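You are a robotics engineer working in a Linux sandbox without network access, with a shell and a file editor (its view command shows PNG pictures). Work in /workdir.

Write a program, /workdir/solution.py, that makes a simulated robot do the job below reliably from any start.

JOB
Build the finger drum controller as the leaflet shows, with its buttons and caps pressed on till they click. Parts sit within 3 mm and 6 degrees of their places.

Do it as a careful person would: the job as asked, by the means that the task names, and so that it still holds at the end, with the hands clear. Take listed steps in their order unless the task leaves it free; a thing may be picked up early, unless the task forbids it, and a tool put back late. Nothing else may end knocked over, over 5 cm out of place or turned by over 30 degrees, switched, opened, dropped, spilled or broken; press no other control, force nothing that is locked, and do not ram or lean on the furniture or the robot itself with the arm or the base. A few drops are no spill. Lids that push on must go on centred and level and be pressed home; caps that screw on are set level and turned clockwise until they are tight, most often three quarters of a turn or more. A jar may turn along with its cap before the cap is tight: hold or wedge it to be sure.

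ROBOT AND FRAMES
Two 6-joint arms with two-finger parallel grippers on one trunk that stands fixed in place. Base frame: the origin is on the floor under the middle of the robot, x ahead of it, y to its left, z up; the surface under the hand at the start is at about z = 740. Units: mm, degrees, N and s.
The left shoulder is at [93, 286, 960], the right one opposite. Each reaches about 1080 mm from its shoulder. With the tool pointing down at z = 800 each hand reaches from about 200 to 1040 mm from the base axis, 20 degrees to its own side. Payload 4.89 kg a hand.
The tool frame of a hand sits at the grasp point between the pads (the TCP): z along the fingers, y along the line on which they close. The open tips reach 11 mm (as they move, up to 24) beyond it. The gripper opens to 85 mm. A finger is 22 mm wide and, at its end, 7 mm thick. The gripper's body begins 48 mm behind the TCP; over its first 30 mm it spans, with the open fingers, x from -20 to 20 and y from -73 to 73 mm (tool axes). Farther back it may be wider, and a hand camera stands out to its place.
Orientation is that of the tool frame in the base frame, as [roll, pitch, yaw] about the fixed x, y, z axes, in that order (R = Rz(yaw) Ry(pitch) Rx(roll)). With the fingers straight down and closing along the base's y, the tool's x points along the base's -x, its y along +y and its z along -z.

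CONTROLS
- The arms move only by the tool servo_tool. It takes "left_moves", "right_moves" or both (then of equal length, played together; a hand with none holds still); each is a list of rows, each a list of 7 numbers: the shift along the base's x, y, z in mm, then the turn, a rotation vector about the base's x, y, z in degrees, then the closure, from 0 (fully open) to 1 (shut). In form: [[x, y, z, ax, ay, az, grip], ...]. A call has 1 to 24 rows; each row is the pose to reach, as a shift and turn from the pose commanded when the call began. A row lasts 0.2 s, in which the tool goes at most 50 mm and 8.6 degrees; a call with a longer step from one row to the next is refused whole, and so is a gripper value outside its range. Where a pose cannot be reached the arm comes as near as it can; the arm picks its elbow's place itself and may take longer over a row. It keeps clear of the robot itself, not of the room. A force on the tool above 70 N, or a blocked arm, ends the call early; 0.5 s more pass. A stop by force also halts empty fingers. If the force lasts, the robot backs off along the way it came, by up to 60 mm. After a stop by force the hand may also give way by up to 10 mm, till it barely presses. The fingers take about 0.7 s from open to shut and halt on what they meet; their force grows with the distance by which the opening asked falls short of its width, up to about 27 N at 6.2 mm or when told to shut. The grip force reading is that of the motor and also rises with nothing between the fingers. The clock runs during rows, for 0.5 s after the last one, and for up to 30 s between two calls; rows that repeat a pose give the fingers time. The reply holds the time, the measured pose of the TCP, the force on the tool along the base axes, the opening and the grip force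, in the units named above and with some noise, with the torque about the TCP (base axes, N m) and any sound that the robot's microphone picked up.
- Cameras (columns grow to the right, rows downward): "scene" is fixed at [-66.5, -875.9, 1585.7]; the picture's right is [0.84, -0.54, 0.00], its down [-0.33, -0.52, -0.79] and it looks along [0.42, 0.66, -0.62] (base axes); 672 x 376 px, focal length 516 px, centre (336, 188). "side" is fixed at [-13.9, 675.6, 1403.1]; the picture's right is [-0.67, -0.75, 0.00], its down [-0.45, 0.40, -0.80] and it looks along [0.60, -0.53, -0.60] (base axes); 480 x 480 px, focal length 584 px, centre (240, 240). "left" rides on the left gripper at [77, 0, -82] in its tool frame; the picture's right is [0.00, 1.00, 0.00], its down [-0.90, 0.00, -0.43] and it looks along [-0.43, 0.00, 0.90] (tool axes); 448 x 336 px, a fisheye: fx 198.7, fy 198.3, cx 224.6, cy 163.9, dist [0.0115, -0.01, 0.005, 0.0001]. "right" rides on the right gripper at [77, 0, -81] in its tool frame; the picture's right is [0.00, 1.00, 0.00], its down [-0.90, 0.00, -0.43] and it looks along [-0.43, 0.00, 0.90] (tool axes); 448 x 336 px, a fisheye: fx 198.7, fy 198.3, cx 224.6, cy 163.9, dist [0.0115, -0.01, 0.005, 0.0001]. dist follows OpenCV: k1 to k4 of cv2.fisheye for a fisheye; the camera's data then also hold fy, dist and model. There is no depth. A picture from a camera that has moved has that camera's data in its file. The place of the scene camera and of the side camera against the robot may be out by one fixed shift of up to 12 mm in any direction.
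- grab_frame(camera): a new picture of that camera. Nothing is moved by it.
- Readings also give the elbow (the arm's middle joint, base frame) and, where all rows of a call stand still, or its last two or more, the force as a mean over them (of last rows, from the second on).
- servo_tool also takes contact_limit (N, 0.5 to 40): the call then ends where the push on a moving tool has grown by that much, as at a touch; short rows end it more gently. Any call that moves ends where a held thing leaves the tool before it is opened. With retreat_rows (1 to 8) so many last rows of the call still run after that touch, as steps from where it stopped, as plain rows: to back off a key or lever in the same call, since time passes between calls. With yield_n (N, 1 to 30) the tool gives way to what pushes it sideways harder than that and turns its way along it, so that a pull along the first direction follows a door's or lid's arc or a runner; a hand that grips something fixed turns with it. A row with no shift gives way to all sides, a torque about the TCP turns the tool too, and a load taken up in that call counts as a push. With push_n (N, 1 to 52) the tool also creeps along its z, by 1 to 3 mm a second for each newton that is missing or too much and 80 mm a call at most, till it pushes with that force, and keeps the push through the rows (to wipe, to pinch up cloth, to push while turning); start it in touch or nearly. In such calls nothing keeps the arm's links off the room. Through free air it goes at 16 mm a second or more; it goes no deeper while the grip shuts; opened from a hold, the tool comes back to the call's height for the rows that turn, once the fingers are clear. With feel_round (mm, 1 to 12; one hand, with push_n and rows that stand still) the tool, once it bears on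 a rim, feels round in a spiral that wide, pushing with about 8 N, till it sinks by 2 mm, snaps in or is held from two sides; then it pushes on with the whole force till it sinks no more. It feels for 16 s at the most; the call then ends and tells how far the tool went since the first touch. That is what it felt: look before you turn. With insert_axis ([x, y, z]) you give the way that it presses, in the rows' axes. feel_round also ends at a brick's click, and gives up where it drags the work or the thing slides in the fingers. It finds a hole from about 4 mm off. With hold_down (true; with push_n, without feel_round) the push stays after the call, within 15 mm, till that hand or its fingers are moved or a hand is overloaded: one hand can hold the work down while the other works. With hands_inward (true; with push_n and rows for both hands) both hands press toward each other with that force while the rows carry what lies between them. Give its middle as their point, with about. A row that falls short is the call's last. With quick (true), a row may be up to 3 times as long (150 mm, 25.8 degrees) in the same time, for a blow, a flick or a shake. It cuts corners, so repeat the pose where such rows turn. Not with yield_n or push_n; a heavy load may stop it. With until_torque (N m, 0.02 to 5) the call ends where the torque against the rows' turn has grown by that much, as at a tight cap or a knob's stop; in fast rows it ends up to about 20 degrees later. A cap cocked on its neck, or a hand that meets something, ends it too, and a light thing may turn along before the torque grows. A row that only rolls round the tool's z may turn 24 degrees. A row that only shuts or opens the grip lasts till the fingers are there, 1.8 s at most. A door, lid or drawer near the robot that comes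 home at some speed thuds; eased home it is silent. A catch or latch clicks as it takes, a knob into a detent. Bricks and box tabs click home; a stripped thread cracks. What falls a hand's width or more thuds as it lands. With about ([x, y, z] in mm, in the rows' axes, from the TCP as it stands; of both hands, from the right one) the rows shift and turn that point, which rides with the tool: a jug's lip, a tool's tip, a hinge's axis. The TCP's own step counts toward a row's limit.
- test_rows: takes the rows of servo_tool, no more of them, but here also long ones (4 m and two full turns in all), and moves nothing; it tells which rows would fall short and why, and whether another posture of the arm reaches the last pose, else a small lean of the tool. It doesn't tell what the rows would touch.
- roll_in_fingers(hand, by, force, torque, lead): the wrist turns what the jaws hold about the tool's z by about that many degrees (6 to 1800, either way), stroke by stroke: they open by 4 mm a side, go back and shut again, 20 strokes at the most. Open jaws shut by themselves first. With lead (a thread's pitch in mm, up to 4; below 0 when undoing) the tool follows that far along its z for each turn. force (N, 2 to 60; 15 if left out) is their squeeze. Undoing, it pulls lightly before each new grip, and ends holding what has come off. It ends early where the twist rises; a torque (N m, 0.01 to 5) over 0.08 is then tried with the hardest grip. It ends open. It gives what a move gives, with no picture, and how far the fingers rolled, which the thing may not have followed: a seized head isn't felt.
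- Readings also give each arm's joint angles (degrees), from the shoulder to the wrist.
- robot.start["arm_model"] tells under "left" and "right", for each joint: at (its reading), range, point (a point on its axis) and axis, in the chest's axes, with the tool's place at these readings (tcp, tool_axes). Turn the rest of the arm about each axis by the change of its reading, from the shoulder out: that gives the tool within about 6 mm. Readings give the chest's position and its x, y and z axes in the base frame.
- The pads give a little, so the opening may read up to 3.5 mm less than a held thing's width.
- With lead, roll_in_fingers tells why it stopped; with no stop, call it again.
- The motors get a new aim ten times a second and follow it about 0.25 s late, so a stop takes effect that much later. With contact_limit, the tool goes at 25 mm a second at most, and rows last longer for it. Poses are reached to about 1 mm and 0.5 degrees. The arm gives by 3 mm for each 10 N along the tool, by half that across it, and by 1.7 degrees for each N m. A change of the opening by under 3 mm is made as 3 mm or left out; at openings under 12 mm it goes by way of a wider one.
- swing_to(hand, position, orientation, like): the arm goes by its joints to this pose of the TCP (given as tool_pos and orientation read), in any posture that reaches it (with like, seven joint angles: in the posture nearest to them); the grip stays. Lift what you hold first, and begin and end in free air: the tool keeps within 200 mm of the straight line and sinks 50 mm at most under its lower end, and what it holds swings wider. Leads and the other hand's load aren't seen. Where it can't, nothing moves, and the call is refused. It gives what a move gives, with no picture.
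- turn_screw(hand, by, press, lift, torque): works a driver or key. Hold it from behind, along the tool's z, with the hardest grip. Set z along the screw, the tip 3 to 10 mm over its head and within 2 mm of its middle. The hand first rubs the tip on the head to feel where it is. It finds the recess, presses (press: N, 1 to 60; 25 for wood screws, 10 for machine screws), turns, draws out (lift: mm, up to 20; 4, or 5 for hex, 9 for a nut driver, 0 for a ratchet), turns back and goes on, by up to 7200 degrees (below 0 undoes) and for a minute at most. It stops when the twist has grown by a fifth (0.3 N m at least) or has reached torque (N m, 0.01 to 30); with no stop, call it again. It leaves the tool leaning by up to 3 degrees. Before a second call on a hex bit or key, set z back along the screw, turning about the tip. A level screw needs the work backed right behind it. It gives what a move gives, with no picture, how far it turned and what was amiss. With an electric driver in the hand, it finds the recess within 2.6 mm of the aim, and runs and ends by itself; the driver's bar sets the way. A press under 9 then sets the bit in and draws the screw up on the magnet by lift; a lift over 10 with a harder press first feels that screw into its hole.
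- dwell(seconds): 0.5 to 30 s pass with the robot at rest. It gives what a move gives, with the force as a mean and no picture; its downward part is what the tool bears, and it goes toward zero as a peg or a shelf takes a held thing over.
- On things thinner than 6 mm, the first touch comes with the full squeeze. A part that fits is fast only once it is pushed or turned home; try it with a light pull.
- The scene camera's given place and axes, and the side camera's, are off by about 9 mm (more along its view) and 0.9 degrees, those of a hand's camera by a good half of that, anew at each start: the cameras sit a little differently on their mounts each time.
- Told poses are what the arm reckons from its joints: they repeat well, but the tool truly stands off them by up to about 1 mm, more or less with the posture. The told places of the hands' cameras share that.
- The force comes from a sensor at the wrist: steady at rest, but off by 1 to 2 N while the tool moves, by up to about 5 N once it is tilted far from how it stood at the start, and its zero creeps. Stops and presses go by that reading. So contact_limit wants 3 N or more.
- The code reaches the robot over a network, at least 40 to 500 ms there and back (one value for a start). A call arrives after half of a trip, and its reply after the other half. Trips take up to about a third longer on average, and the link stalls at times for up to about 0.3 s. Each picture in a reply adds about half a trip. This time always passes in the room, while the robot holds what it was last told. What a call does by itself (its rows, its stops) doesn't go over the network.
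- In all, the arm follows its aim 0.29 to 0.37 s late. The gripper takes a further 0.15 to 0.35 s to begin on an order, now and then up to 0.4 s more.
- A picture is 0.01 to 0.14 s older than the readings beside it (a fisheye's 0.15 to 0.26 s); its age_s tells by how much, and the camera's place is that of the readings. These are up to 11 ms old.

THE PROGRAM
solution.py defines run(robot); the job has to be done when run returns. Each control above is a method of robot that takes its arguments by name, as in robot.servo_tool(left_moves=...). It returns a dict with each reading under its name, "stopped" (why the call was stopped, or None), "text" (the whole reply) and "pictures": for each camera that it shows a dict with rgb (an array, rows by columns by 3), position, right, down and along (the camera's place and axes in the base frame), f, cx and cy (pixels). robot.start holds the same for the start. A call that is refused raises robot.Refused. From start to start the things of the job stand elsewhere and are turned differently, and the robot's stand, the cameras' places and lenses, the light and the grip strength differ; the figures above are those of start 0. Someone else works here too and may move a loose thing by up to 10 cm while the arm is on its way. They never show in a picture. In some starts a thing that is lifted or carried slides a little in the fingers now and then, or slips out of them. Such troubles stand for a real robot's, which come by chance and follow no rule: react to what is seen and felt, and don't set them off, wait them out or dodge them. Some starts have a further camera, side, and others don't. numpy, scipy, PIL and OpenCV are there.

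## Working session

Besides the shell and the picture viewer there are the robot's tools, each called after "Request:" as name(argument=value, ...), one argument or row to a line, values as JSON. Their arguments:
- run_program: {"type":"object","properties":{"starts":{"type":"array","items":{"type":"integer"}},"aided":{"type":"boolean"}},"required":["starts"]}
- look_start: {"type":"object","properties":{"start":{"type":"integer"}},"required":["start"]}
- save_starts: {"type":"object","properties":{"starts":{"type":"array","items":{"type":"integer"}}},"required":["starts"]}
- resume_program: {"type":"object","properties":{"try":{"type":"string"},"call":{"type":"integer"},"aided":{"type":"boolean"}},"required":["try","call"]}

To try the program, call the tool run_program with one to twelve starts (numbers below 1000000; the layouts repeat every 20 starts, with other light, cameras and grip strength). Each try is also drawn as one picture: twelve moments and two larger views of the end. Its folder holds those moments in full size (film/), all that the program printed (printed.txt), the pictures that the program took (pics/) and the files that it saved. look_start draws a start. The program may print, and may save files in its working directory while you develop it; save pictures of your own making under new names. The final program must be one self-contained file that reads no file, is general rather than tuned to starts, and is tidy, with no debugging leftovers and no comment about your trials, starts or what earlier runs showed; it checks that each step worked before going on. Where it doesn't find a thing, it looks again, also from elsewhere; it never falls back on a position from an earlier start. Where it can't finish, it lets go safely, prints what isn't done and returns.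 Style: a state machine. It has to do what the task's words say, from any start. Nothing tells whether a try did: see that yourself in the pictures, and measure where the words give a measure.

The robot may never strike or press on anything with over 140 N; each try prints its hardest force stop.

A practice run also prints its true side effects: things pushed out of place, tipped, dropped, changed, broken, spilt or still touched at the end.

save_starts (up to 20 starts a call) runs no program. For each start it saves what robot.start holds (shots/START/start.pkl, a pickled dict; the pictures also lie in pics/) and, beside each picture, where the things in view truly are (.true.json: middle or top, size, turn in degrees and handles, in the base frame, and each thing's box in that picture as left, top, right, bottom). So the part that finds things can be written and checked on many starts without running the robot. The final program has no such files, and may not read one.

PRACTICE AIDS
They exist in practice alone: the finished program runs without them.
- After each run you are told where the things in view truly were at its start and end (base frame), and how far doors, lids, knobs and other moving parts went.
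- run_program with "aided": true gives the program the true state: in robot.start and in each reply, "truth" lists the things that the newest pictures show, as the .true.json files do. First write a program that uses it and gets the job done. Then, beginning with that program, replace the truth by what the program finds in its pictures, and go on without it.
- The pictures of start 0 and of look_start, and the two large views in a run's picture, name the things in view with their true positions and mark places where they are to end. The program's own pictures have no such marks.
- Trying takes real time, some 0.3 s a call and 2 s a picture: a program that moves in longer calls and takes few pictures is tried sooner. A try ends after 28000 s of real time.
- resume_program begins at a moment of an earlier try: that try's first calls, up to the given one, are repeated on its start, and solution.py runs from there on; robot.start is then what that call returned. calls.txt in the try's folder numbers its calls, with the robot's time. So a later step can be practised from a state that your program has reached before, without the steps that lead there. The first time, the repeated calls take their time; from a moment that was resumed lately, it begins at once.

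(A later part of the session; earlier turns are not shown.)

```bash
cd /workdir && ls && cat mk.sh && wc -l src/*.py && cat src/p1.py
```

```text
mk.sh
pics
runs
shots
solution.py
src
start0
w
cd /workdir; cat src/p1.py src/p2.py src/p3.py src/dev.py > solution.py; python3 -c "import ast;ast.parse(open('solution.py').read())"; wc -l solution.py
   34 src/dev.py
  480 src/p1.py
  334 src/p2.py
  658 src/p3.py
 1506 total
"""Builds the finger drum controller: circuit board, top panel, six buttons, four encoder caps, fader cap.

Units are mm, degrees and N. A part's own frame has X to the player's right, Y away from the player and Z up.
"""
from collections import Counter, namedtuple
from dataclasses import dataclass, field
from enum import Enum, auto
from functools import cached_property, lru_cache
from itertools import product

import cv2
import numpy as np
from numpy.linalg import norm
from scipy import ndimage
from scipy.spatial.transform import Rotation

UP = np.array([0.0, 0.0, 1.0])


class Fault(Exception):
    """A step did not work as planned."""


# ---------------------------------------------------------------- geometry

def rot(x, y, z):
    return Rotation.from_rotvec([x, y, z], degrees=True).as_matrix()


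def rotvec(R):
    return Rotation.from_matrix(R).as_rotvec(degrees=True)


def unit(v):
    return v / (norm(v, axis=-1, keepdims=True) + 1e-9)


def wrap(angle):
    return (angle + 180) % 360 - 180


def heading(v):
    return np.degrees(np.arctan2(v[1], v[0]))


def tilt_of(R):
    return np.degrees(np.arccos(np.clip(R[2, 2], -1, 1)))


def swing(a, b):
    """The shortest turn that takes the direction a to b."""
    axis = np.cross(a, b)
    return rot(*unit(axis) * np.degrees(np.arctan2(norm(axis), np.dot(a, b))))


def down(yaw, lean=0.0, roll=0.0):
    """Fingers down; at yaw 0 the camera is on the robot's side, and a lean swings the fingers away from it."""
    return rot(0, 0, yaw) @ rot(0, -lean, 0) @ rot(roll, 0, 0) @ np.diag([-1.0, 1.0, -1.0])


def ramp(x, low, high):
    return np.clip((x - low) / (high - low), 0, 1)


class Pose(namedtuple("Pose", "p R")):
    def __call__(self, points):
        return np.asarray(points, float) @ self.R.T + self.p

    def __matmul__(self, other):
        return Pose(self(other.p), self.R @ other.R)

    def inverse(self):
        return Pose(-self.p @ self.R, self.R.T)

    def shifted(self, by):
        return Pose(self.p + by, self.R)

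    def nudged(self, x):
        return Pose(self.p + x[:3], rot(*x[3:6]) @ self.R)

    @property
    def yaw(self):
        return heading(self.R[:, 0])


def level(x, y, z, yaw=0.0):
    return Pose(np.array([x, y, z], float), rot(0, 0, yaw))


def box(xs, ys, zs):
    return np.array(list(product(xs, ys, zs)), float)


def slab(x, y, half_x, half_y, *zs):
    return box((x - half_x, x + half_x), (y - half_y, y + half_y), zs)


def drum(x, y, radius, *zs, count=24):
    a = np.arange(count) * 2 * np.pi / count
    return np.vstack([np.c_[x + radius * np.cos(a), y + radius * np.sin(a), np.full(count, z)] for z in zs])


def round_edge(x, y, radius, z, count, sign=1):
    """Points and tangents of an edge; the bright side lies to the left of the tangent."""
    points = drum(x, y, radius, z, count=count)
    return np.c_[points, sign * unit(np.cross(UP, points - [x, y, z]))]


def square_edge(x, y, half_x, half_y, z, step):
    corners = slab(x, y, half_x, half_y, z)[[0, 2, 3, 1]]
    rows = []
    for a, b in zip(corners, np.roll(corners, -1, 0)):
        count = max(2, int(norm(b - a) / step))
        rows += [[*(a + (b - a) * (i + 1) / (count + 1)), *unit(b - a)] for i in range(count)]
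    return np.array(rows)


# ---------------------------------------------------------------- the kit

# How a surface counts in a picture: as the part's colour, as dark, as a bright or dark mark; and its shade for edges.
COLOUR, BLACK, METAL, METAL_END = (1, 0, 0, 1), (-0.3, 1, 0, 0), (0, -0.2, 0, 1), (0, -0.2, 0, 0)
BRIGHT_MARK, DARK_MARK = (0, 0, 3, 0), (0, 0, -3, 0)
# Hue, its tolerance, and the least saturation.
HUES = {"red": (0, 9, 0.45), "orange": (21, 10, 0.45), "yellow": (45, 11, 0.55), "blue": (218, 22, 0.4),
        "green": (140, 35, 0.2), "cream": (40, 25, 0.08), "brown": (28, 22, 0.3), "silver": (0, 0, 1)}

BUTTON_HOLES = [(x, y) for y in (-2, -50) for x in (-72, -24, 24)]
BUTTON_COLOURS = ["red", "yellow", "blue", "blue", "red", "yellow"]
ENCODERS = [(x, 52) for x in (-72, -24, 24, 72)]
FADER = (72, -30)
PINS = [(-88, -60), (88, 30)]
POSTS = [(0, 0), (88, -60), (88, 60), (-88, 60)]


# A small part: half its height, the place on its axis for the pads, its widths along Y and X, and how high over the
# panel its middle is when it first meets its place and when it is home.
Fit = namedtuple("Fit", "top grip widths entry home")
BUTTON_FIT = Fit(13.5, 5.5, (29, 29), 13.5, -1.2)


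@dataclass(eq=False)
class Model:
    name: str
    colour: str
    solids: list  # convex bodies: points, surface
    marks: list  # flat marks: points, surface, the way they face
    edges: list = field(default_factory=list)  # picture channel, least step, has a side wall, points and tangents
    rests: tuple = ()  # the ways it can lie: orientation, height of its origin, yaws that look different
    fit: Fit = None

    @cached_property
    def points(self):
        return np.vstack([points for points, _ in self.solids])


def button(colour):
    return Model(colour + " button", colour,
                 [(drum(0, 0, 11.3, -13.5, 1.4), COLOUR), (drum(0, 0, 14.3, 1.4, 9.4), BLACK),
                  (np.vstack([drum(0, 0, 11, 9.4, 12), drum(0, 0, 3, 13.5)]), COLOUR)], [], fit=BUTTON_FIT,
                 rests=((rot(0, 0, 0), 13.5, [0]), (rot(180, 0, 0), 13.5, [0]), (rot(77, 0, 0), 14, range(0, 360, 15))))


BUTTONS = {colour: button(colour) for colour in ("red", "yellow", "blue")}
ENCODER_CAP = Model("encoder cap", "silver", [(drum(0, 0, 9.5, -8.5, 8.5), METAL)],
                    [(drum(0, 0, 9.5, 8.5), (0, -0.2, 1, 0), UP), (drum(0, 0, 7, 8.5), (0, 1, 0, 1), UP),
                     (drum(0, 0, 9.5, -8.5), METAL_END, -UP), (drum(0, 0, 3, -8.5), (0, 0, -2, 1), -UP)],
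                    rests=((rot(0, 0, 0), 8.5, [0]), (rot(180, 0, 0), 8.5, [0]),
                           (rot(90, 0, 0), 9.5, range(0, 360, 15))),
                    fit=Fit(8.5, 2, (19, 19), 20.5, 9.7))
FADER_CAP = Model("fader cap", "orange", [(slab(0, 0, 10.8, 6.8, -7, 7), COLOUR)],
                  [(slab(0, 0, 9.5, 1, 7), BRIGHT_MARK, UP), (slab(0, 0, 2.5, 2.5, -7), DARK_MARK, -UP)],
                  rests=((rot(0, 0, 0), 7, range(0, 180, 15)), (rot(180, 0, 0), 7, range(0, 180, 15)),
                         (rot(90, 0, 0), 7, range(0, 360, 15)), (rot(0, 90, 0), 11, range(0, 360, 15))),
                  fit=Fit(7, 1.5, (14, 22), 18, 9))
# The origins of the three large parts lie in their top faces.
CASE = Model("case", "brown", [(slab(0, 0, 116, 81.5, 0), (0, 0.5, 0, 0))],
             [(slab(x, 0, 5, 81.5, 0), (3, 0, 0, 1), UP) for x in (-111, 111)]
             + [(drum(x, y, 4.5, -24), (10, 0, 0, 1), UP) for x, y in POSTS + PINS],
             [("not blue", 4, True, square_edge(0, 0, 116, 81.5, 0, 4))])
POST_EDGES = [("warm", 4, True, np.vstack([round_edge(x, y, 4.2, -24.2, 16) for x, y in POSTS + PINS]))]
CIRCUIT = Model("circuit board", "green", [(slab(0, 0, 97, 69, 0), COLOUR)],
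                [(slab(x, y, 5, 5, 3), (-1, 2, 0, 0), UP) for x, y in BUTTON_HOLES]
                + [(slab(72, -28, 6, 32, 6), (-1, 0, 0, 0), UP), (slab(4, 22, 12, 7, 10), (-1, 2, 0, 0), UP)],
                [("green", 3, True, square_edge(0, 0, 97, 69, 0, 4)),
                 ("red", 6, False, np.vstack([round_edge(x, y, 5.3, 0, 14) for x, y in PINS]))])
PANEL = Model("top panel", "cream", [(slab(0, 0, 105, 76, 0), (0.5, -0.5, 0, 1))],
              [(drum(x, y, 11.5, 0), (-0.5, 1.5, 0, 0), UP) for x, y in BUTTON_HOLES]
              + [(slab(0, 25, 40, 4, 7), (-0.5, 1.5, 0, 0), UP)],
              [("grey", 8, True, square_edge(0, 0, 105.1, 76.2, 0, 4)),
               ("grey", 8, True, np.vstack([round_edge(x, y, 11.5, 0, 20, -1) for x, y in BUTTON_HOLES]))])
BOARD = Model("project board", "brown", [(slab(0, 0, 390, 155, -9, 0), (3, 0, 0, 1))],
              [(slab(0, 0, 388.5, 153.5, 0), (0, 0, 0, 0), UP)])
SMALL_PARTS = [*BUTTONS.values(), FADER_CAP, ENCODER_CAP]

# A flat part: its origin's height over the project board as it is laid out and over the case's rim when it is in,
# the place for the fingertips on its grip, the grip's width, and a bare spot that may be touched.
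Sheet = namedtuple("Sheet", "laid_out home grip width bare")
SHEETS = {CIRCUIT: Sheet(1.7, -22.3, (4, 22, 2), 14, (0, -26, 0)), PANEL: Sheet(11, -2, (0, 25, 2), 8, (48, -26, 0))}
CASE_HEIGHT, BOARD_HEIGHT, NOMINAL_TABLE = 34, 9, 740

Step = namedtuple("Step", "model place")
STEPS = ([Step(CIRCUIT, (0, 0)), Step(PANEL, (0, 0))]
         + [Step(BUTTONS[colour], hole) for colour, hole in zip(BUTTON_COLOURS, BUTTON_HOLES)]
         + [Step(ENCODER_CAP, shaft) for shaft in ENCODERS] + [Step(FADER_CAP, FADER)])


# ---------------------------------------------------------------- the hand

def tip_reach(opening):
    """How far the fingertips stand beyond the TCP."""
    return float(np.interp(opening, [0, 30, 51, 70, 85], [24.3, 24, 21, 16, 11]))


def finger_boxes(opening):
    half, tip = opening / 2, tip_reach(opening)
    sizes = [(11, 0, 7.5, tip - 19, tip), (11, 0, 14, tip - 38, tip - 19), (19, -half / 2, 30, -48, tip - 38)]
    return [((-x, x), (side * (half + y0), side * (half + y1)), (z0, z1))
            for side in (-1, 1) for x, y0, y1, z0, z1 in sizes]


BODY_BOXES = [((-20, 20), (-73, 73), (-78, -48)), ((-38, 38), (-45, 45), (-190, -66))]
CAMERA_BOX = ((38, 100), (-25, 25), (-115, -68))
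CAMERA_PLACE, CAMERA_AXIS = np.array([77.0, 0, -82]), np.array([-0.43, 0, 0.9])


def surface_points(boxes, step):
    return np.vstack([box(*[np.linspace(a, b, int(abs(b - a) / step) + 2) for a, b in spans]) for spans in boxes])


@lru_cache(maxsize=None)
def hand_points(opening):
    fingers = finger_boxes(opening)
    return np.vstack([surface_points(fingers[::3], 6), surface_points(fingers, 14),
                      surface_points(BODY_BOXES + [CAMERA_BOX], 22)])


# ---------------------------------------------------------------- pictures

@dataclass
class Mount:
    """What is known of one hand camera: how it sits off its told place, and its colour cast."""
    offset: np.ndarray = field(default_factory=lambda: np.zeros(6))
    balance: np.ndarray = None


class View:
    """A picture of a hand's fisheye camera."""

    def __init__(self, picture, mount, tool, opening):
        u, _, v = np.linalg.svd(np.array([picture["right"], picture["down"], picture["along"]], float).T)
        self.told = Pose(np.array(picture["position"], float), u @ v)
        self.focal = np.array([picture["f"], picture["fy"]])
        self.centre = np.array([picture["cx"], picture["cy"]])
        self.dist = picture["dist"]
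        self.tool = tool
        self.set_offset(mount.offset)
        rgb = picture["rgb"].astype(np.float32)
        rows, cols = np.indices(rgb.shape[:2])
        valid = (np.hypot(cols - self.centre[0], rows - self.centre[1]) < 215).astype(np.uint8)
        for spans in finger_boxes(opening) + BODY_BOXES[:1]:
            outline = cv2.convexHull(self.project(tool(surface_points([spans], 12))).astype(np.int32))
            cv2.fillConvexPoly(valid, outline, 0)
        self.valid = cv2.erode(valid, np.ones((5, 5), np.uint8), borderValue=0).astype(np.float32)
        if mount.balance is None:
            lit = rgb[(self.valid > 0) & (rgb.mean(2) > 60)]
            mount.balance = 1 / np.median(lit / lit.mean(1, keepdims=True), 0)
        self.rgb = (rgb * mount.balance).astype(np.float32)

    def set_offset(self, offset):
        self.camera = self.told @ Pose(offset[:3], rot(*offset[3:]))

    @cached_property
    def channels(self):
        r, g, b = self.rgb.transpose(2, 0, 1)
        return {"grey": (r + g + b) / 3, "green": g - (r + b) / 2, "red": r, "not blue": -b, "warm": r - b}

    def project(self, points):
        q = (points - self.camera.p) @ self.camera.R
        radius = np.hypot(q[..., 0], q[..., 1]) + 1e-9
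        angle = np.arctan2(radius, q[..., 2])
        bent = angle * np.polyval([*self.dist[::-1], 1], np.minimum(angle, 1.4) ** 2)
        return q[..., :2] * (bent / radius)[..., None] * self.focal + self.centre

    def sees(self, points):
        """The share of these points that is in plain view."""
        return float(ndimage.map_coordinates(self.valid, self.project(points).T[::-1], order=0).mean())

    def overhead(self, centre, half, step):
        """The level plane round a point as seen in this picture: x along the columns, y along the rows."""
        ticks = np.arange(-round(half / step), round(half / step) + 1) * step
        points = centre + np.stack([*np.meshgrid(ticks, ticks), np.zeros((len(ticks),) * 2)], -1)
        pixels = self.project(points).astype(np.float32)
        return (np.maximum(cv2.remap(self.rgb, pixels, None, cv2.INTER_CUBIC), 0),
                cv2.remap(self.valid, pixels, None, cv2.INTER_LINEAR))


def blur(image, sigma):
    return cv2.GaussianBlur(image, (0, 0), sigma)


def colour_share(rgb, colour):
    hue, tolerance, least = HUES[colour]
    hsv = cv2.cvtColor(rgb, cv2.COLOR_RGB2HSV)
    saturation = hsv[..., 1] * hsv[..., 2] / (hsv[..., 2] + 8)
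    return (ramp(saturation, least * 0.7, least * 1.2) * ramp(hsv[..., 2], 25, 45)
            * ramp(abs(wrap(hsv[..., 0] - hue)), tolerance + 3, tolerance - 3))


def edge_field(image):
    """Edge strength, and edge direction as a vector of twice its angle."""
    image = image.reshape(*image.shape[:2], -1)
    gy, gx = np.gradient(image, axis=(0, 1))
    vector = np.stack([(gx * gx - gy * gy).mean(2), (2 * gx * gy).mean(2)], -1)
    return np.sqrt(norm(vector, axis=-1, keepdims=True)), unit(vector)


class Matcher:
    """Compares a drawing of a model with pictures, over all level shifts round a point."""

    def __init__(self, model, views, centre, reach, step):
        self.model, self.centre, self.step = model, np.array(centre, float), step
        radius = norm(model.points, axis=1).max()
        self.half = round((radius + min(0.3 * radius, 15)) / step) + 5
        self.reach = round(reach / step)
        self.evidence = [(view.camera.p, self.features(view)) for view in views]

    def features(self, view):
        rgb, valid = view.overhead(self.centre, (self.half + self.reach) * self.step, self.step)
        pixel = max(norm(view.camera.p - self.centre) / view.focal[0] / self.step, 1)
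        rgb = blur(rgb, 0.6 * pixel)
        grey = rgb.mean(2)
        ground = np.percentile(grey[valid > 0.5], 65) + 5 if valid.max() > 0.5 else 100
        colour = colour_share(rgb, self.model.colour)
        dark = ramp(rgb.max(2) / ground, 0.8, 0.45) * (1 - colour)
        relief = np.tanh((grey - blur(grey, 2.5 * pixel)) / (0.12 * ground))
        strength, direction = edge_field(rgb / ground)
        strength = np.tanh(strength * pixel / 0.07)
        stack = np.dstack([2 * colour - 1, 2 * dark - 1, relief, strength * direction, np.ones_like(grey)])
        return (stack * valid[..., None]).astype(np.float32)

    def drawing(self, pose, eye):
        size, fine = 2 * self.half + 1, 3
        layers = sorted(self.model.solids, key=lambda solid: -norm(pose(solid[0].mean(0)) - eye))
        layers += [(points, surface) for points, surface, facing in self.model.marks
                   if pose.R @ facing @ (eye - pose(points[0])) > 0]
        canvas = np.zeros((size * fine, size * fine), np.uint8)
        for index, (points, _) in enumerate(layers):
            rays = pose(points) - eye
            flat = (eye + rays * (self.centre[2] - eye[2]) / rays[:, 2:] - self.centre)[:, :2]
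            pixels = (flat / self.step + self.half + 0.5) * fine - 0.5
            cv2.fillConvexPoly(canvas, cv2.convexHull(np.round(pixels * 16).astype(np.int32)), index + 1, shift=4)
        palette = np.float32([(0, 0, 0, 0, 0)] + [(*surface[:3], surface[3], 1 - surface[3]) for _, surface in layers])
        paint = cv2.resize(palette[canvas], (size, size), interpolation=cv2.INTER_AREA)
        strength, direction = edge_field(blur(np.ascontiguousarray(paint[..., 3:]), 0.7))
        strength = np.minimum(strength, 0.25) * 12 * max(1, 1 / self.step)
        return np.dstack([paint[..., :3], strength * direction, -0.25 * strength]).astype(np.float32)

    def match(self, R, z):
        """The best place for this orientation and height: score, pose, and the score's share of a perfect one."""
        pose, total, perfect = Pose(np.r_[self.centre[:2], z], R), 0, 0
        for eye, features in self.evidence:
            drawing = self.drawing(pose, eye)
            total = total + cv2.matchTemplate(features, drawing, cv2.TM_CCORR)
            perfect += abs(drawing[..., :3]).sum() - 3 * drawing[..., 5].sum()
        row, col = np.unravel_index(total.argmax(), total.shape)
        shift, score = [], total[row, col]
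        for line, i in ((total[row], col), (total[:, col], row)):
            a, b, c = line[i - 1:i + 2] if 0 < i < len(line) - 1 else (0, 1, 0)
            part = 0.5 * (a - c) / min(a - 2 * b + c, -1e-6)
            shift.append((i + part - self.reach) * self.step)
            score += 0.25 * (c - a) * part
        return Match(score, pose.shifted([*shift, 0]), score / perfect)

    def polish(self, best, moves, scales=(1, 0.5, 0.25)):
        """Climbs to the best match; a move is a turn about the base's axes and a change of height."""
        for scale, move in product(scales, moves):
            for sign in (scale, -scale):
                before = best
                for _ in range(4):
                    other = self.match(rot(*np.multiply(move[:3], sign)) @ best.pose.R, best.pose.p[2] + sign * move[3])
                    if other.score <= best.score:
                        break
                    best = other
                if best is not before:
                    break
        return best


Match = namedtuple("Match", "score pose quality")
LEAST_QUALITY = 0.27


def best_of(matches):
    return max(matches, key=lambda match: match.score)


def find_edges(view, edges, pose, reach):
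    """Looks across the model's edges in the picture; gives the points found, their pixels and normals."""
    found, sought = [], 0
    offsets = np.arange(-reach - 1, reach + 1.01, 0.5)
    eye = pose.inverse()(view.camera.p)
    for channel, least, walled, edge in edges:
        if walled:  # where the side wall shows, the edge is not clean
            edge = edge[(np.cross(edge[:, 3:], UP) * unit(eye - edge[:, :3])).sum(1) < 0.05]
        points = edge[:, :3]
        pixels = view.project(pose(points))
        along = unit(view.project(pose(points + 0.2 * edge[:, 3:])) - pixels)
        across = along[:, ::-1] * [1, -1]
        line = pixels[:, None] + offsets[:, None] * across[:, None]
        profile = np.mean([ndimage.map_coordinates(view.channels[channel], (line + k * along[:, None]).T[::-1], order=1).T
                           for k in (-1, 0, 1)], 0)
        slope = 2 * ndimage.gaussian_filter1d(profile, 1.6, axis=1, order=1, mode="nearest")
        each = np.arange(len(points))
        i = (slope[:, 2:-2] * np.exp(-0.35 * (offsets[2:-2] / reach) ** 2)).argmax(1) + 2
        i += np.argmax([slope[each, i + k] for k in (-1, 0, 1)], 0) - 1
        a, b, c = (slope[each, np.clip(i + k, 0, len(offsets) - 1)] for k in (-1, 0, 1))
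        shift = offsets[i] + 0.25 * (a - c) / np.minimum(a - 2 * b + c, -1e-6)
        visible = ndimage.map_coordinates(view.valid, pixels.T[::-1], order=0) > 0
        good = visible & (b > least) & (b >= a) & (b >= c)
        found.append(np.c_[points, pixels + shift[:, None] * across, across][good])
        sought += visible.sum()
    return np.vstack(found), sought


def edge_errors(view, found, pose):
    return ((view.project(pose(found[:, :3])) - found[:, 3:5]) * found[:, 5:]).sum(1)


def solve(errors, x, spread, scales):
    """Robust least squares, with a prior of the given spread round zero."""
    for scale in scales:
        e = errors(x)
        J = np.array([(errors(x + step) - e) / 1e-3 for step in np.eye(len(x)) * 1e-3]).T
        weight = 10 / (1 + (e / scale) ** 2)
        x = x - np.linalg.solve(J.T @ (J * weight[:, None]) + np.diag(1 / spread ** 2),
                                J.T @ (weight * e) + x / spread ** 2)
    return x


def fit_edges(edges, views, pose, spread=(10, 10, 10, 5, 5, 5), reaches=(8, 4, 2, 2)):
    """Refines a pose by the model's edges; gives it with the share of the edges in view that agree."""
    x = np.zeros(6)
    for reach in reaches:
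        seen = [find_edges(view, edges, pose.nudged(x), reach) for view in views]

        def errors(x):
            return np.concatenate([edge_errors(v, found, pose.nudged(x)) for v, (found, _) in zip(views, seen)])

        x = solve(errors, x, np.array(spread, float), np.array([0.3, 0.2, 0.15]) * reach)
    return pose.nudged(x), (abs(errors(x)) < 0.7).sum() / max(sum(sought for _, sought in seen), 60 * len(views))


def locate(model, views, guess, reach, yaws, heights=(0,)):
    """A large part that lies about level, within reach of a guess."""
    matcher = Matcher(model, views, guess.p, reach, 2.5)
    best = best_of(matcher.match(rot(0, 0, yaw) @ guess.R, guess.p[2] + dz) for yaw in yaws for dz in heights)
    matcher = Matcher(model, views, best.pose.p, 12, 2)
    best = best_of(matcher.match(rot(0, 0, yaw) @ best.pose.R, best.pose.p[2]) for yaw in (0, 180))
    return matcher.polish(best, [(0, 0, 3, 0), (0, 0, 0, 5)], (1, 0.4))


def calibrate(model, views, guess, height_spread):
    """How a camera sits on its hand, from pictures of one flat part; gives the offset, the part's pose and a check."""
    seen = []
    for view in views:
        rough = locate(model, [view], guess, 40, [0], (-8, 0, 8)).pose
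        pose, agreeing = fit_edges(model.edges, [view], rough, (10, 10, 10, 1, 1, 5))
        seen.append(find_edges(view, model.edges, pose, 2)[0])

    def errors(x):
        for view in views:
            view.set_offset(x[6:12])
        slack = x[12:].reshape(-1, 3)
        return np.concatenate([edge_errors(view, found, guess.nudged(x).shifted(off))
                               for view, found, off in zip(views, seen, slack)])

    spread = np.r_[30, 30, height_spread, 0.3, 0.3, 5, 8, 8, 8, 0.6, 0.6, 0.6, [0.2] * 3 * len(views)]
    x = solve(errors, np.zeros(len(spread)), spread, (100, 10, 3, 1, 0.5, 0.3, 0.3))
    agreeing = fit_edges(model.edges, views, guess.nudged(x), reaches=(2,))[1]
    return x[6:12], guess.nudged(x), agreeing if norm(x[12:].reshape(-1, 3), axis=1).max() < 2 else 0
```

```bash
cd /workdir && cat src/p2.py
```

```text
# ---------------------------------------------------------------- what stands on the table

@dataclass(eq=False)
class Part:
    model: Model
    pose: Pose

    @property
    def upright(self):
        return tilt_of(self.pose.R) < 1


class Relief:
    """The height of whatever stands at each place, on a grid of 1 mm."""
    CORNER, SIZE = np.array([-200, -1000]), (1500, 2100)

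    def __init__(self, ground):
        self.heights = np.full(self.SIZE, ground, np.float32)

    def add(self, points, margin=2):
        cells = np.round(points[:, :2] - self.CORNER).astype(np.int32)
        low, high = np.maximum(cells.min(0) - margin, 0), cells.max(0) + margin + 1
        window = self.heights[low[0]:high[0], low[1]:high[1]]
        if window.size:
            mask = np.zeros(window.shape, np.uint8)
            outline = cv2.convexHull(np.ascontiguousarray((cells - low)[:, ::-1], np.int32))
            cv2.fillConvexPoly(mask, outline, 1)
            cv2.polylines(mask, [outline], True, 1, 2 * margin - 1)
            np.maximum(window, mask * np.float32(points[:, 2].max()), out=window)

    def at(self, points):
        cells = np.clip(np.round(points[..., :2] - self.CORNER).astype(int), 0, np.array(self.SIZE) - 1)
        return self.heights[cells[..., 0], cells[..., 1]]

    def clearance(self, points):
        return float((points[:, 2] - self.at(points)).min())


class Bench:
    """Where things are, as last seen."""

    def __init__(self):
        self.board_z = NOMINAL_TABLE + BOARD_HEIGHT
        self.board = self.rails = None
        self.large = {}  # model: pose
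        self.loose, self.mounted = [], []

    def relief(self, without=None):
        table = self.board_z - BOARD_HEIGHT
        relief = Relief(table)
        if self.board:
            relief.add(self.board(BOARD.points))
            # Tall things stand beside the table, and the leaflet leans back behind the board.
            for side in (-1, 1):
                relief.add(self.board(slab(side * 780, 130, 295, 280, 85)))
            for rise in range(0, 200, 20):
                relief.add(self.board(slab(0, 470 + rise, 480, 300, 1.9 * rise + 25)))
        if self.rails:
            relief.add(self.rails(slab(0, 0, 110, 90, -3)))
        for model, pose in self.large.items():
            if model is CASE and PANEL in self.inside:
                for wall in [slab(x, 0, 5, 81.5, 0) for x in (-111, 111)] + [slab(0, y, 116, 2.5, 0) for y in (-79, 79)]:
                    relief.add(pose(wall))
            elif model is not without:
                relief.add(pose(model.points))
            if model is PANEL and model is not without:
                relief.add(pose(slab(0, 25, 40, 4, 14)))
            if model is CIRCUIT and model is not without:
                for x, y in ENCODERS + [FADER]:
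                    relief.add(pose(drum(x, y, 3, 32.5)), 1)
        for part in self.loose + self.mounted:
            if part is not without:
                relief.add(part.pose(part.model.points))
        return relief

    @property
    def inside(self):
        """The flat parts that lie within the case."""
        return [model for model in SHEETS if model in self.large and self.covers(CASE, self.large[model].p, -60)]

    def covers(self, model, points, margin):
        pose = self.board if model is BOARD else self.large.get(model)
        if pose is None:
            return np.zeros(np.shape(points)[:-1], bool)
        return (abs(pose.inverse()(points)[..., :2]) < model.points[:, :2].max(0) + margin).all(-1)

    def supports(self, point, doubt):
        """The heights that a small part near this point may stand on."""
        if self.covers(CASE, point, 0) and PANEL in self.inside:
            return [self.large[PANEL].p[2]]
        return ([self.board_z] * bool(self.covers(BOARD, point, doubt))
                + [self.board_z - BOARD_HEIGHT] * (not self.covers(BOARD, point, -doubt)))

    def recognise(self, model, views, point):
        """The way of resting that fits best for a small part near a point."""
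        matcher = Matcher(model, views, point, 14, 1.0)
        found = [(z, matcher.match(rot(0, 0, yaw) @ R, z + height))
                 for z in self.supports(point, 16) for R, height, yaws in model.rests for yaw in yaws]
        return best_of([match for z, match in found if z in self.supports(match.pose.p, 2)] or [found[0][1]])

    def sightings(self, view, centre, radius, on_panel):
        """Places in a picture where a small part may be."""
        step = 1.5
        centre = np.r_[centre[:2], (self.large[PANEL].p[2] if on_panel else self.board_z - 4) + 12]
        rgb, valid = view.overhead(centre, radius + 20, step)
        ticks = (np.arange(len(rgb)) - len(rgb) // 2) * step
        points = centre + np.stack([*np.meshgrid(ticks, ticks), np.zeros(valid.shape)], -1)
        local = self.board.inverse()(points)
        sight = view.camera.p - points
        usable = ((valid > 0.9) & (abs(local[..., 0]) < 470) & (local[..., 1] > -400) & (local[..., 1] < 185)
                  & (norm(sight[..., :2], axis=-1) < 1.1 * sight[..., 2]))
        if on_panel:
            usable &= self.covers(CASE, points, 0)
        else:
            for model, pose in self.large.items():
                for rise in (0, max(pose.p[2] - centre[2], 0)):
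                    usable &= ~self.covers(model, points + sight * rise / sight[..., 2:], 4)
        found, coloured = [], np.zeros(valid.shape, bool)
        for model in SMALL_PARTS[:-1]:
            mask = ndimage.binary_opening((colour_share(rgb, model.colour) > 0.5) & usable, np.ones((4, 4)))
            coloured |= mask
            labels, count = ndimage.label(ndimage.binary_dilation(mask, iterations=4))
            for label in range(1, count + 1):
                blob = mask & (labels == label)
                if blob.sum() * step ** 2 > 70:
                    found.append((model, points[blob].mean(0)))
        # A silver cap has no colour: it shows as a patch with edges in all directions.
        strength, direction = edge_field(np.log(blur(rgb.mean(2), 0.8) + 10))
        usable &= ~ndimage.binary_dilation(coloured, iterations=7)
        strength = np.tanh(strength / 0.05) ** 2 * usable[..., None]
        busy = blur(strength, 5) - norm(blur(strength * direction, 5), axis=-1)
        peaks = (busy == ndimage.maximum_filter(busy, 13)) & (busy > 0.3) & usable
        found += [(ENCODER_CAP, point) for point in points[peaks]]
        return [(model, point) for model, point in found if norm((point - centre)[:2]) < radius]

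    def scan(self, views, centre, radius, on_panel=False):
        """Renews the list of loose parts within a circle."""
        def close_views(point):
            cube = point + slab(0, 0, 10, 10, 0)
            seeing = sorted((view for view in views if view.sees(cube) == 1), key=lambda v: norm(v.camera.p - point))
            return [view for view in seeing[:3] if norm(view.camera.p - point) < 1.5 * norm(seeing[0].camera.p - point)]

        guesses = [guess for view in views for guess in self.sightings(view, centre, radius, on_panel)]
        renewed = [part for part in self.loose if norm((part.pose.p - centre)[:2]) < radius
                   and bool(self.covers(CASE, part.pose.p, 0)) == on_panel and close_views(part.pose.p)]
        guesses = [(part.model, part.pose.p) for part in renewed] + guesses
        self.loose = [part for part in self.loose if part not in renewed]
        tried = []
        for model, point in sorted(guesses, key=lambda guess: guess[0] is ENCODER_CAP):
            seeing = close_views(point)
            if not seeing or self.taken(point, 14) or any(m is model and norm((p - point)[:2]) < 8 for m, p in tried):
                continue
            tried.append((model, point))
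            match = self.recognise(model, seeing, point)
            if match.quality > LEAST_QUALITY and not self.taken(match.pose.p, 14):
                self.loose.append(Part(model, match.pose))

    def taken(self, point, radius):
        return any(norm((part.pose.p - point)[:2]) < radius for part in self.loose + self.mounted)


# ---------------------------------------------------------------- an arm

class Arm:
    GIVE = 0.3  # mm for each N along the tool

    def __init__(self, robot, side):
        self.robot, self.side, self.reading = robot, side, robot.start
        self.aim, self.closure, self.mount = self.tool, 0.0, Mount()
        self.load = None  # the held part, with its pose in the tool's frame
        self.clicks = 0
        model = robot.start["arm_model"][side]
        joints = np.array(model["point"])[[0, 1, 3, 4, 5, 6]]
        across = np.array(model["axis"][1])
        flat = joints - np.outer(joints @ across, across)
        self.base = joints[0] @ np.array(robot.start["chest axes"]) + robot.start["chest position"]
        self.span = norm(flat[2] - flat[1]) + norm(flat[3] - flat[2])
        self.wrist_link = abs((joints[5] - joints[4]) @ model["axis"][5])
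        self.hand_length = abs((model["tcp"] - joints[4]) @ model["axis"][6])
        self.offset, self.forearm_offset = (joints[5] - joints[0]) @ across, (joints[3] - joints[4]) @ across

    @property
    def tool(self):
        angles = self.reading[self.side + "_orientation"]
        return Pose(np.array(self.reading[self.side + "_tool_pos"], float),
                    Rotation.from_euler("xyz", angles, degrees=True).as_matrix())

    @property
    def opening(self):
        return self.reading[self.side + "_opening"]

    @property
    def lift(self):
        return self.reading[self.side + "_wrist_force"][2]

    def posture(self, pose):
        """How far a pose is from the joints' ends, the yaw by the way the wrist gets there, and the wrist's joints."""
        wrist = pose.p - self.hand_length * pose.R[:, 2]
        out = wrist - self.base
        bearing = heading(out) - np.degrees(np.arcsin(np.clip(self.offset / norm(out[:2]), -1, 1)))
        across = rot(0, 0, bearing)[:, 1]
        ahead = np.cross(pose.R[:, 2], across)
        inner = wrist - self.wrist_link * unit(ahead)
        stretch = norm(inner - self.base - self.offset * across)
        roll = np.degrees(np.arctan2(-pose.R[:, 0] @ across, pose.R[:, 1] @ across))
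        slack = min(self.span - 8 - stretch, 2 * (166 - abs(roll)), 300 * (norm(ahead) - 0.35), stretch - 250)
        return slack, bearing + roll, np.array([wrist, inner, inner + self.forearm_offset * across])

    def slack(self, pose):
        return self.posture(pose)[0]

    def clearance(self, pose, relief, opening):
        """The least height of the hand and the wrist over what stands under them."""
        housing = np.vstack([drum(0, 0, 65, -30, count=8), drum(0, 0, 30, -65, count=6)])
        joints = (self.posture(pose)[2][:, None] + housing).reshape(-1, 3)
        return min(relief.clearance(pose(hand_points(round(opening)))), relief.clearance(joints) - 10)

    def play(self, poses, **options):
        """One call. Tells whether it ended at a touch."""
        rows = [[*map(float, pose.p - self.aim.p), *map(float, rotvec(pose.R @ self.aim.R.T)), self.closure]
                for pose in poses]
        lift, moved = self.lift, norm(poses[-1].p - self.aim.p)
        self.reading = self.robot.servo_tool(**{self.side + "_moves": rows}, **options)
        self.aim, stopped = poses[-1], self.reading["stopped"]
        self.clicks += any(word in line for line in self.reading["text"].splitlines() if "heard" in line
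                           for word in ("snap", "click"))
        error = np.r_[self.tool.p - self.aim.p, rotvec(self.tool.R @ self.aim.R.T)]
        if "feel_round" in options:
            self.aim = self.aim.shifted(error[:3] - UP * self.GIVE * max(self.lift - lift, 0))
        elif stopped and "contact_limit" in options and norm(error[:2]) < 3:
            self.aim = self.aim.shifted(UP * (error[2] - self.GIVE * max(self.lift - lift, 0)))
        elif stopped or any("out of reach" in key for key in self.reading):
            self.aim = self.tool
            raise Fault(f"the {self.side} arm's move ended early: {stopped or 'out of reach'}")
        elif len(poses) > 2 and poses[-1] is poses[-2] and moved > 5 and not options:
            self.aim = self.aim.nudged(error * (0.2 if norm(error) < 2 else 1))
        return bool(stopped)

    def line(self, start, end):
        """Poses along a straight way, with the turn going round the side that the wrist allows."""
        ends = []
        for pose in (start, end):
            yaw, pitch, roll = Rotation.from_matrix(pose.R @ down(0)).as_euler("ZYX", degrees=True)
            near = self.posture(pose)[1]
            ends.append(np.r_[pose.p, near + wrap(yaw - near), -pitch, roll])
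        way = ends[1] - ends[0]
        count = int(max(norm(way[:3]) / (30 if self.load else 45), (norm(way[3:5]) + abs(way[5])) / 8)) + 1
        return [Pose(x[:3], down(*x[3:])) for x in ends[0] + way * np.arange(1, count + 1)[:, None] / count]

    def follow(self, poses):
        poses = poses + poses[-1:] * 2
        while poses:
            count = len(poses) if len(poses) <= 22 else 18
            self.play(poses[:count])
            poses = poses[count:]

    def move(self, pose):
        self.follow(self.line(self.aim, pose))

    def rise(self, height):
        self.move(self.aim.shifted(UP * height))

    def route(self, start, end, relief, opening):
        """A way up, across and down that is within reach and clear of everything, or None."""
        for rise, back in product((0, 25, 50, 80, 120), (0, 70)):
            tops = [Pose(np.r_[pose.p[:2], max(pose.p[2], min(start.p[2], end.p[2]) + rise)], pose.R)
                    for pose in (start, end)]
            across = self.line(*tops)
            if back:
                middle = across[len(across) // 2]
                pull = back * unit((self.base - middle.p) * [1, 0, 0])
                corners = [tops[0], tops[0].shifted(pull), tops[1].shifted(pull), tops[1]]
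                across = [pose for a, b in zip(corners, corners[1:]) for pose in self.line(a, b)]
            checked = [tops[0]] + across
            checked += [Pose((a.p + b.p) / 2, a.R) for a, b in zip(checked, across)]
            carried = self.load.pose(outline_of(self.load.model)) if self.load else np.zeros((1, 3))
            if all(self.slack(pose) > -4 and self.clearance(pose, relief, opening) > 6
                   and relief.clearance(pose(carried)) > 6 for pose in checked):
                up = self.line(start, tops[0]) + [tops[0]] if tops[0].p[2] > start.p[2] else []
                return up + across + ([tops[1]] + self.line(tops[1], end) if tops[1].p[2] > end.p[2] else [])
        return None

    def travel(self, end, relief, opening=None):
        way = self.route(self.aim, end, relief, max(opening or 0, self.opening))
        if way is None:
            raise Fault(f"no clear way for the {self.side} arm")
        if opening is not None:
            self.closure = 1 - opening / 85
        self.follow(way)

    def lower(self, z, limit=4, rate=1.0):
        """Straight down till it touches, to z at the most. Tells whether it touched."""
        while self.aim.p[2] > z + 0.7:
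            depth = min(self.aim.p[2] - z, 24 * rate)
            count = int(np.ceil(depth / rate - 1e-6))
            if self.play([self.aim.shifted(-UP * depth * (i + 1) / count) for i in range(count)], contact_limit=limit):
                return True
        return False

    def feel_in(self, width, force):
        self.play([self.aim] * 8, push_n=force, feel_round=width, insert_axis=[0, 0, -1])

    def grip(self, opening):
        self.closure = 1 - opening / 85
        self.play([self.aim])

    def holds(self, width):
        return width - 4 < self.opening < width + 2.5

    def picture(self):
        picture = self.robot.grab_frame(camera=self.side)["pictures"][self.side]
        return View(picture, self.mount, self.tool, self.opening)

    def look(self, target, distance, relief, yaw=0, lean=0, roll=0):
        """A picture of a point, from as near to the asked side as the arm can get."""
        for more, turn in product((0, 10, 20, 30, 45), (1, 0.75, 0.5, 0)):
            home = heading(target - self.base)
            R = down(home + wrap(yaw - home) * turn, min(lean + more, 25), roll)
            for further in (0, 40, 80):
                pose = Pose(target - R @ (CAMERA_PLACE + CAMERA_AXIS * (distance + further)), R)
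                if self.slack(pose) > 0 and self.route(self.aim, pose, relief, 85):
                    self.travel(pose, relief, 85)
                    return self.picture()
        raise Fault(f"the {self.side} arm finds no place to look from")


@lru_cache(maxsize=None)
def outline_of(model):
    """Points of a carried part to test against what stands under it."""
    if model in SHEETS:
        return surface_points([[(-x, x) for x in model.points[:, :2].max(0)] + [(-3, -3)]], 12)
    return model.points
```

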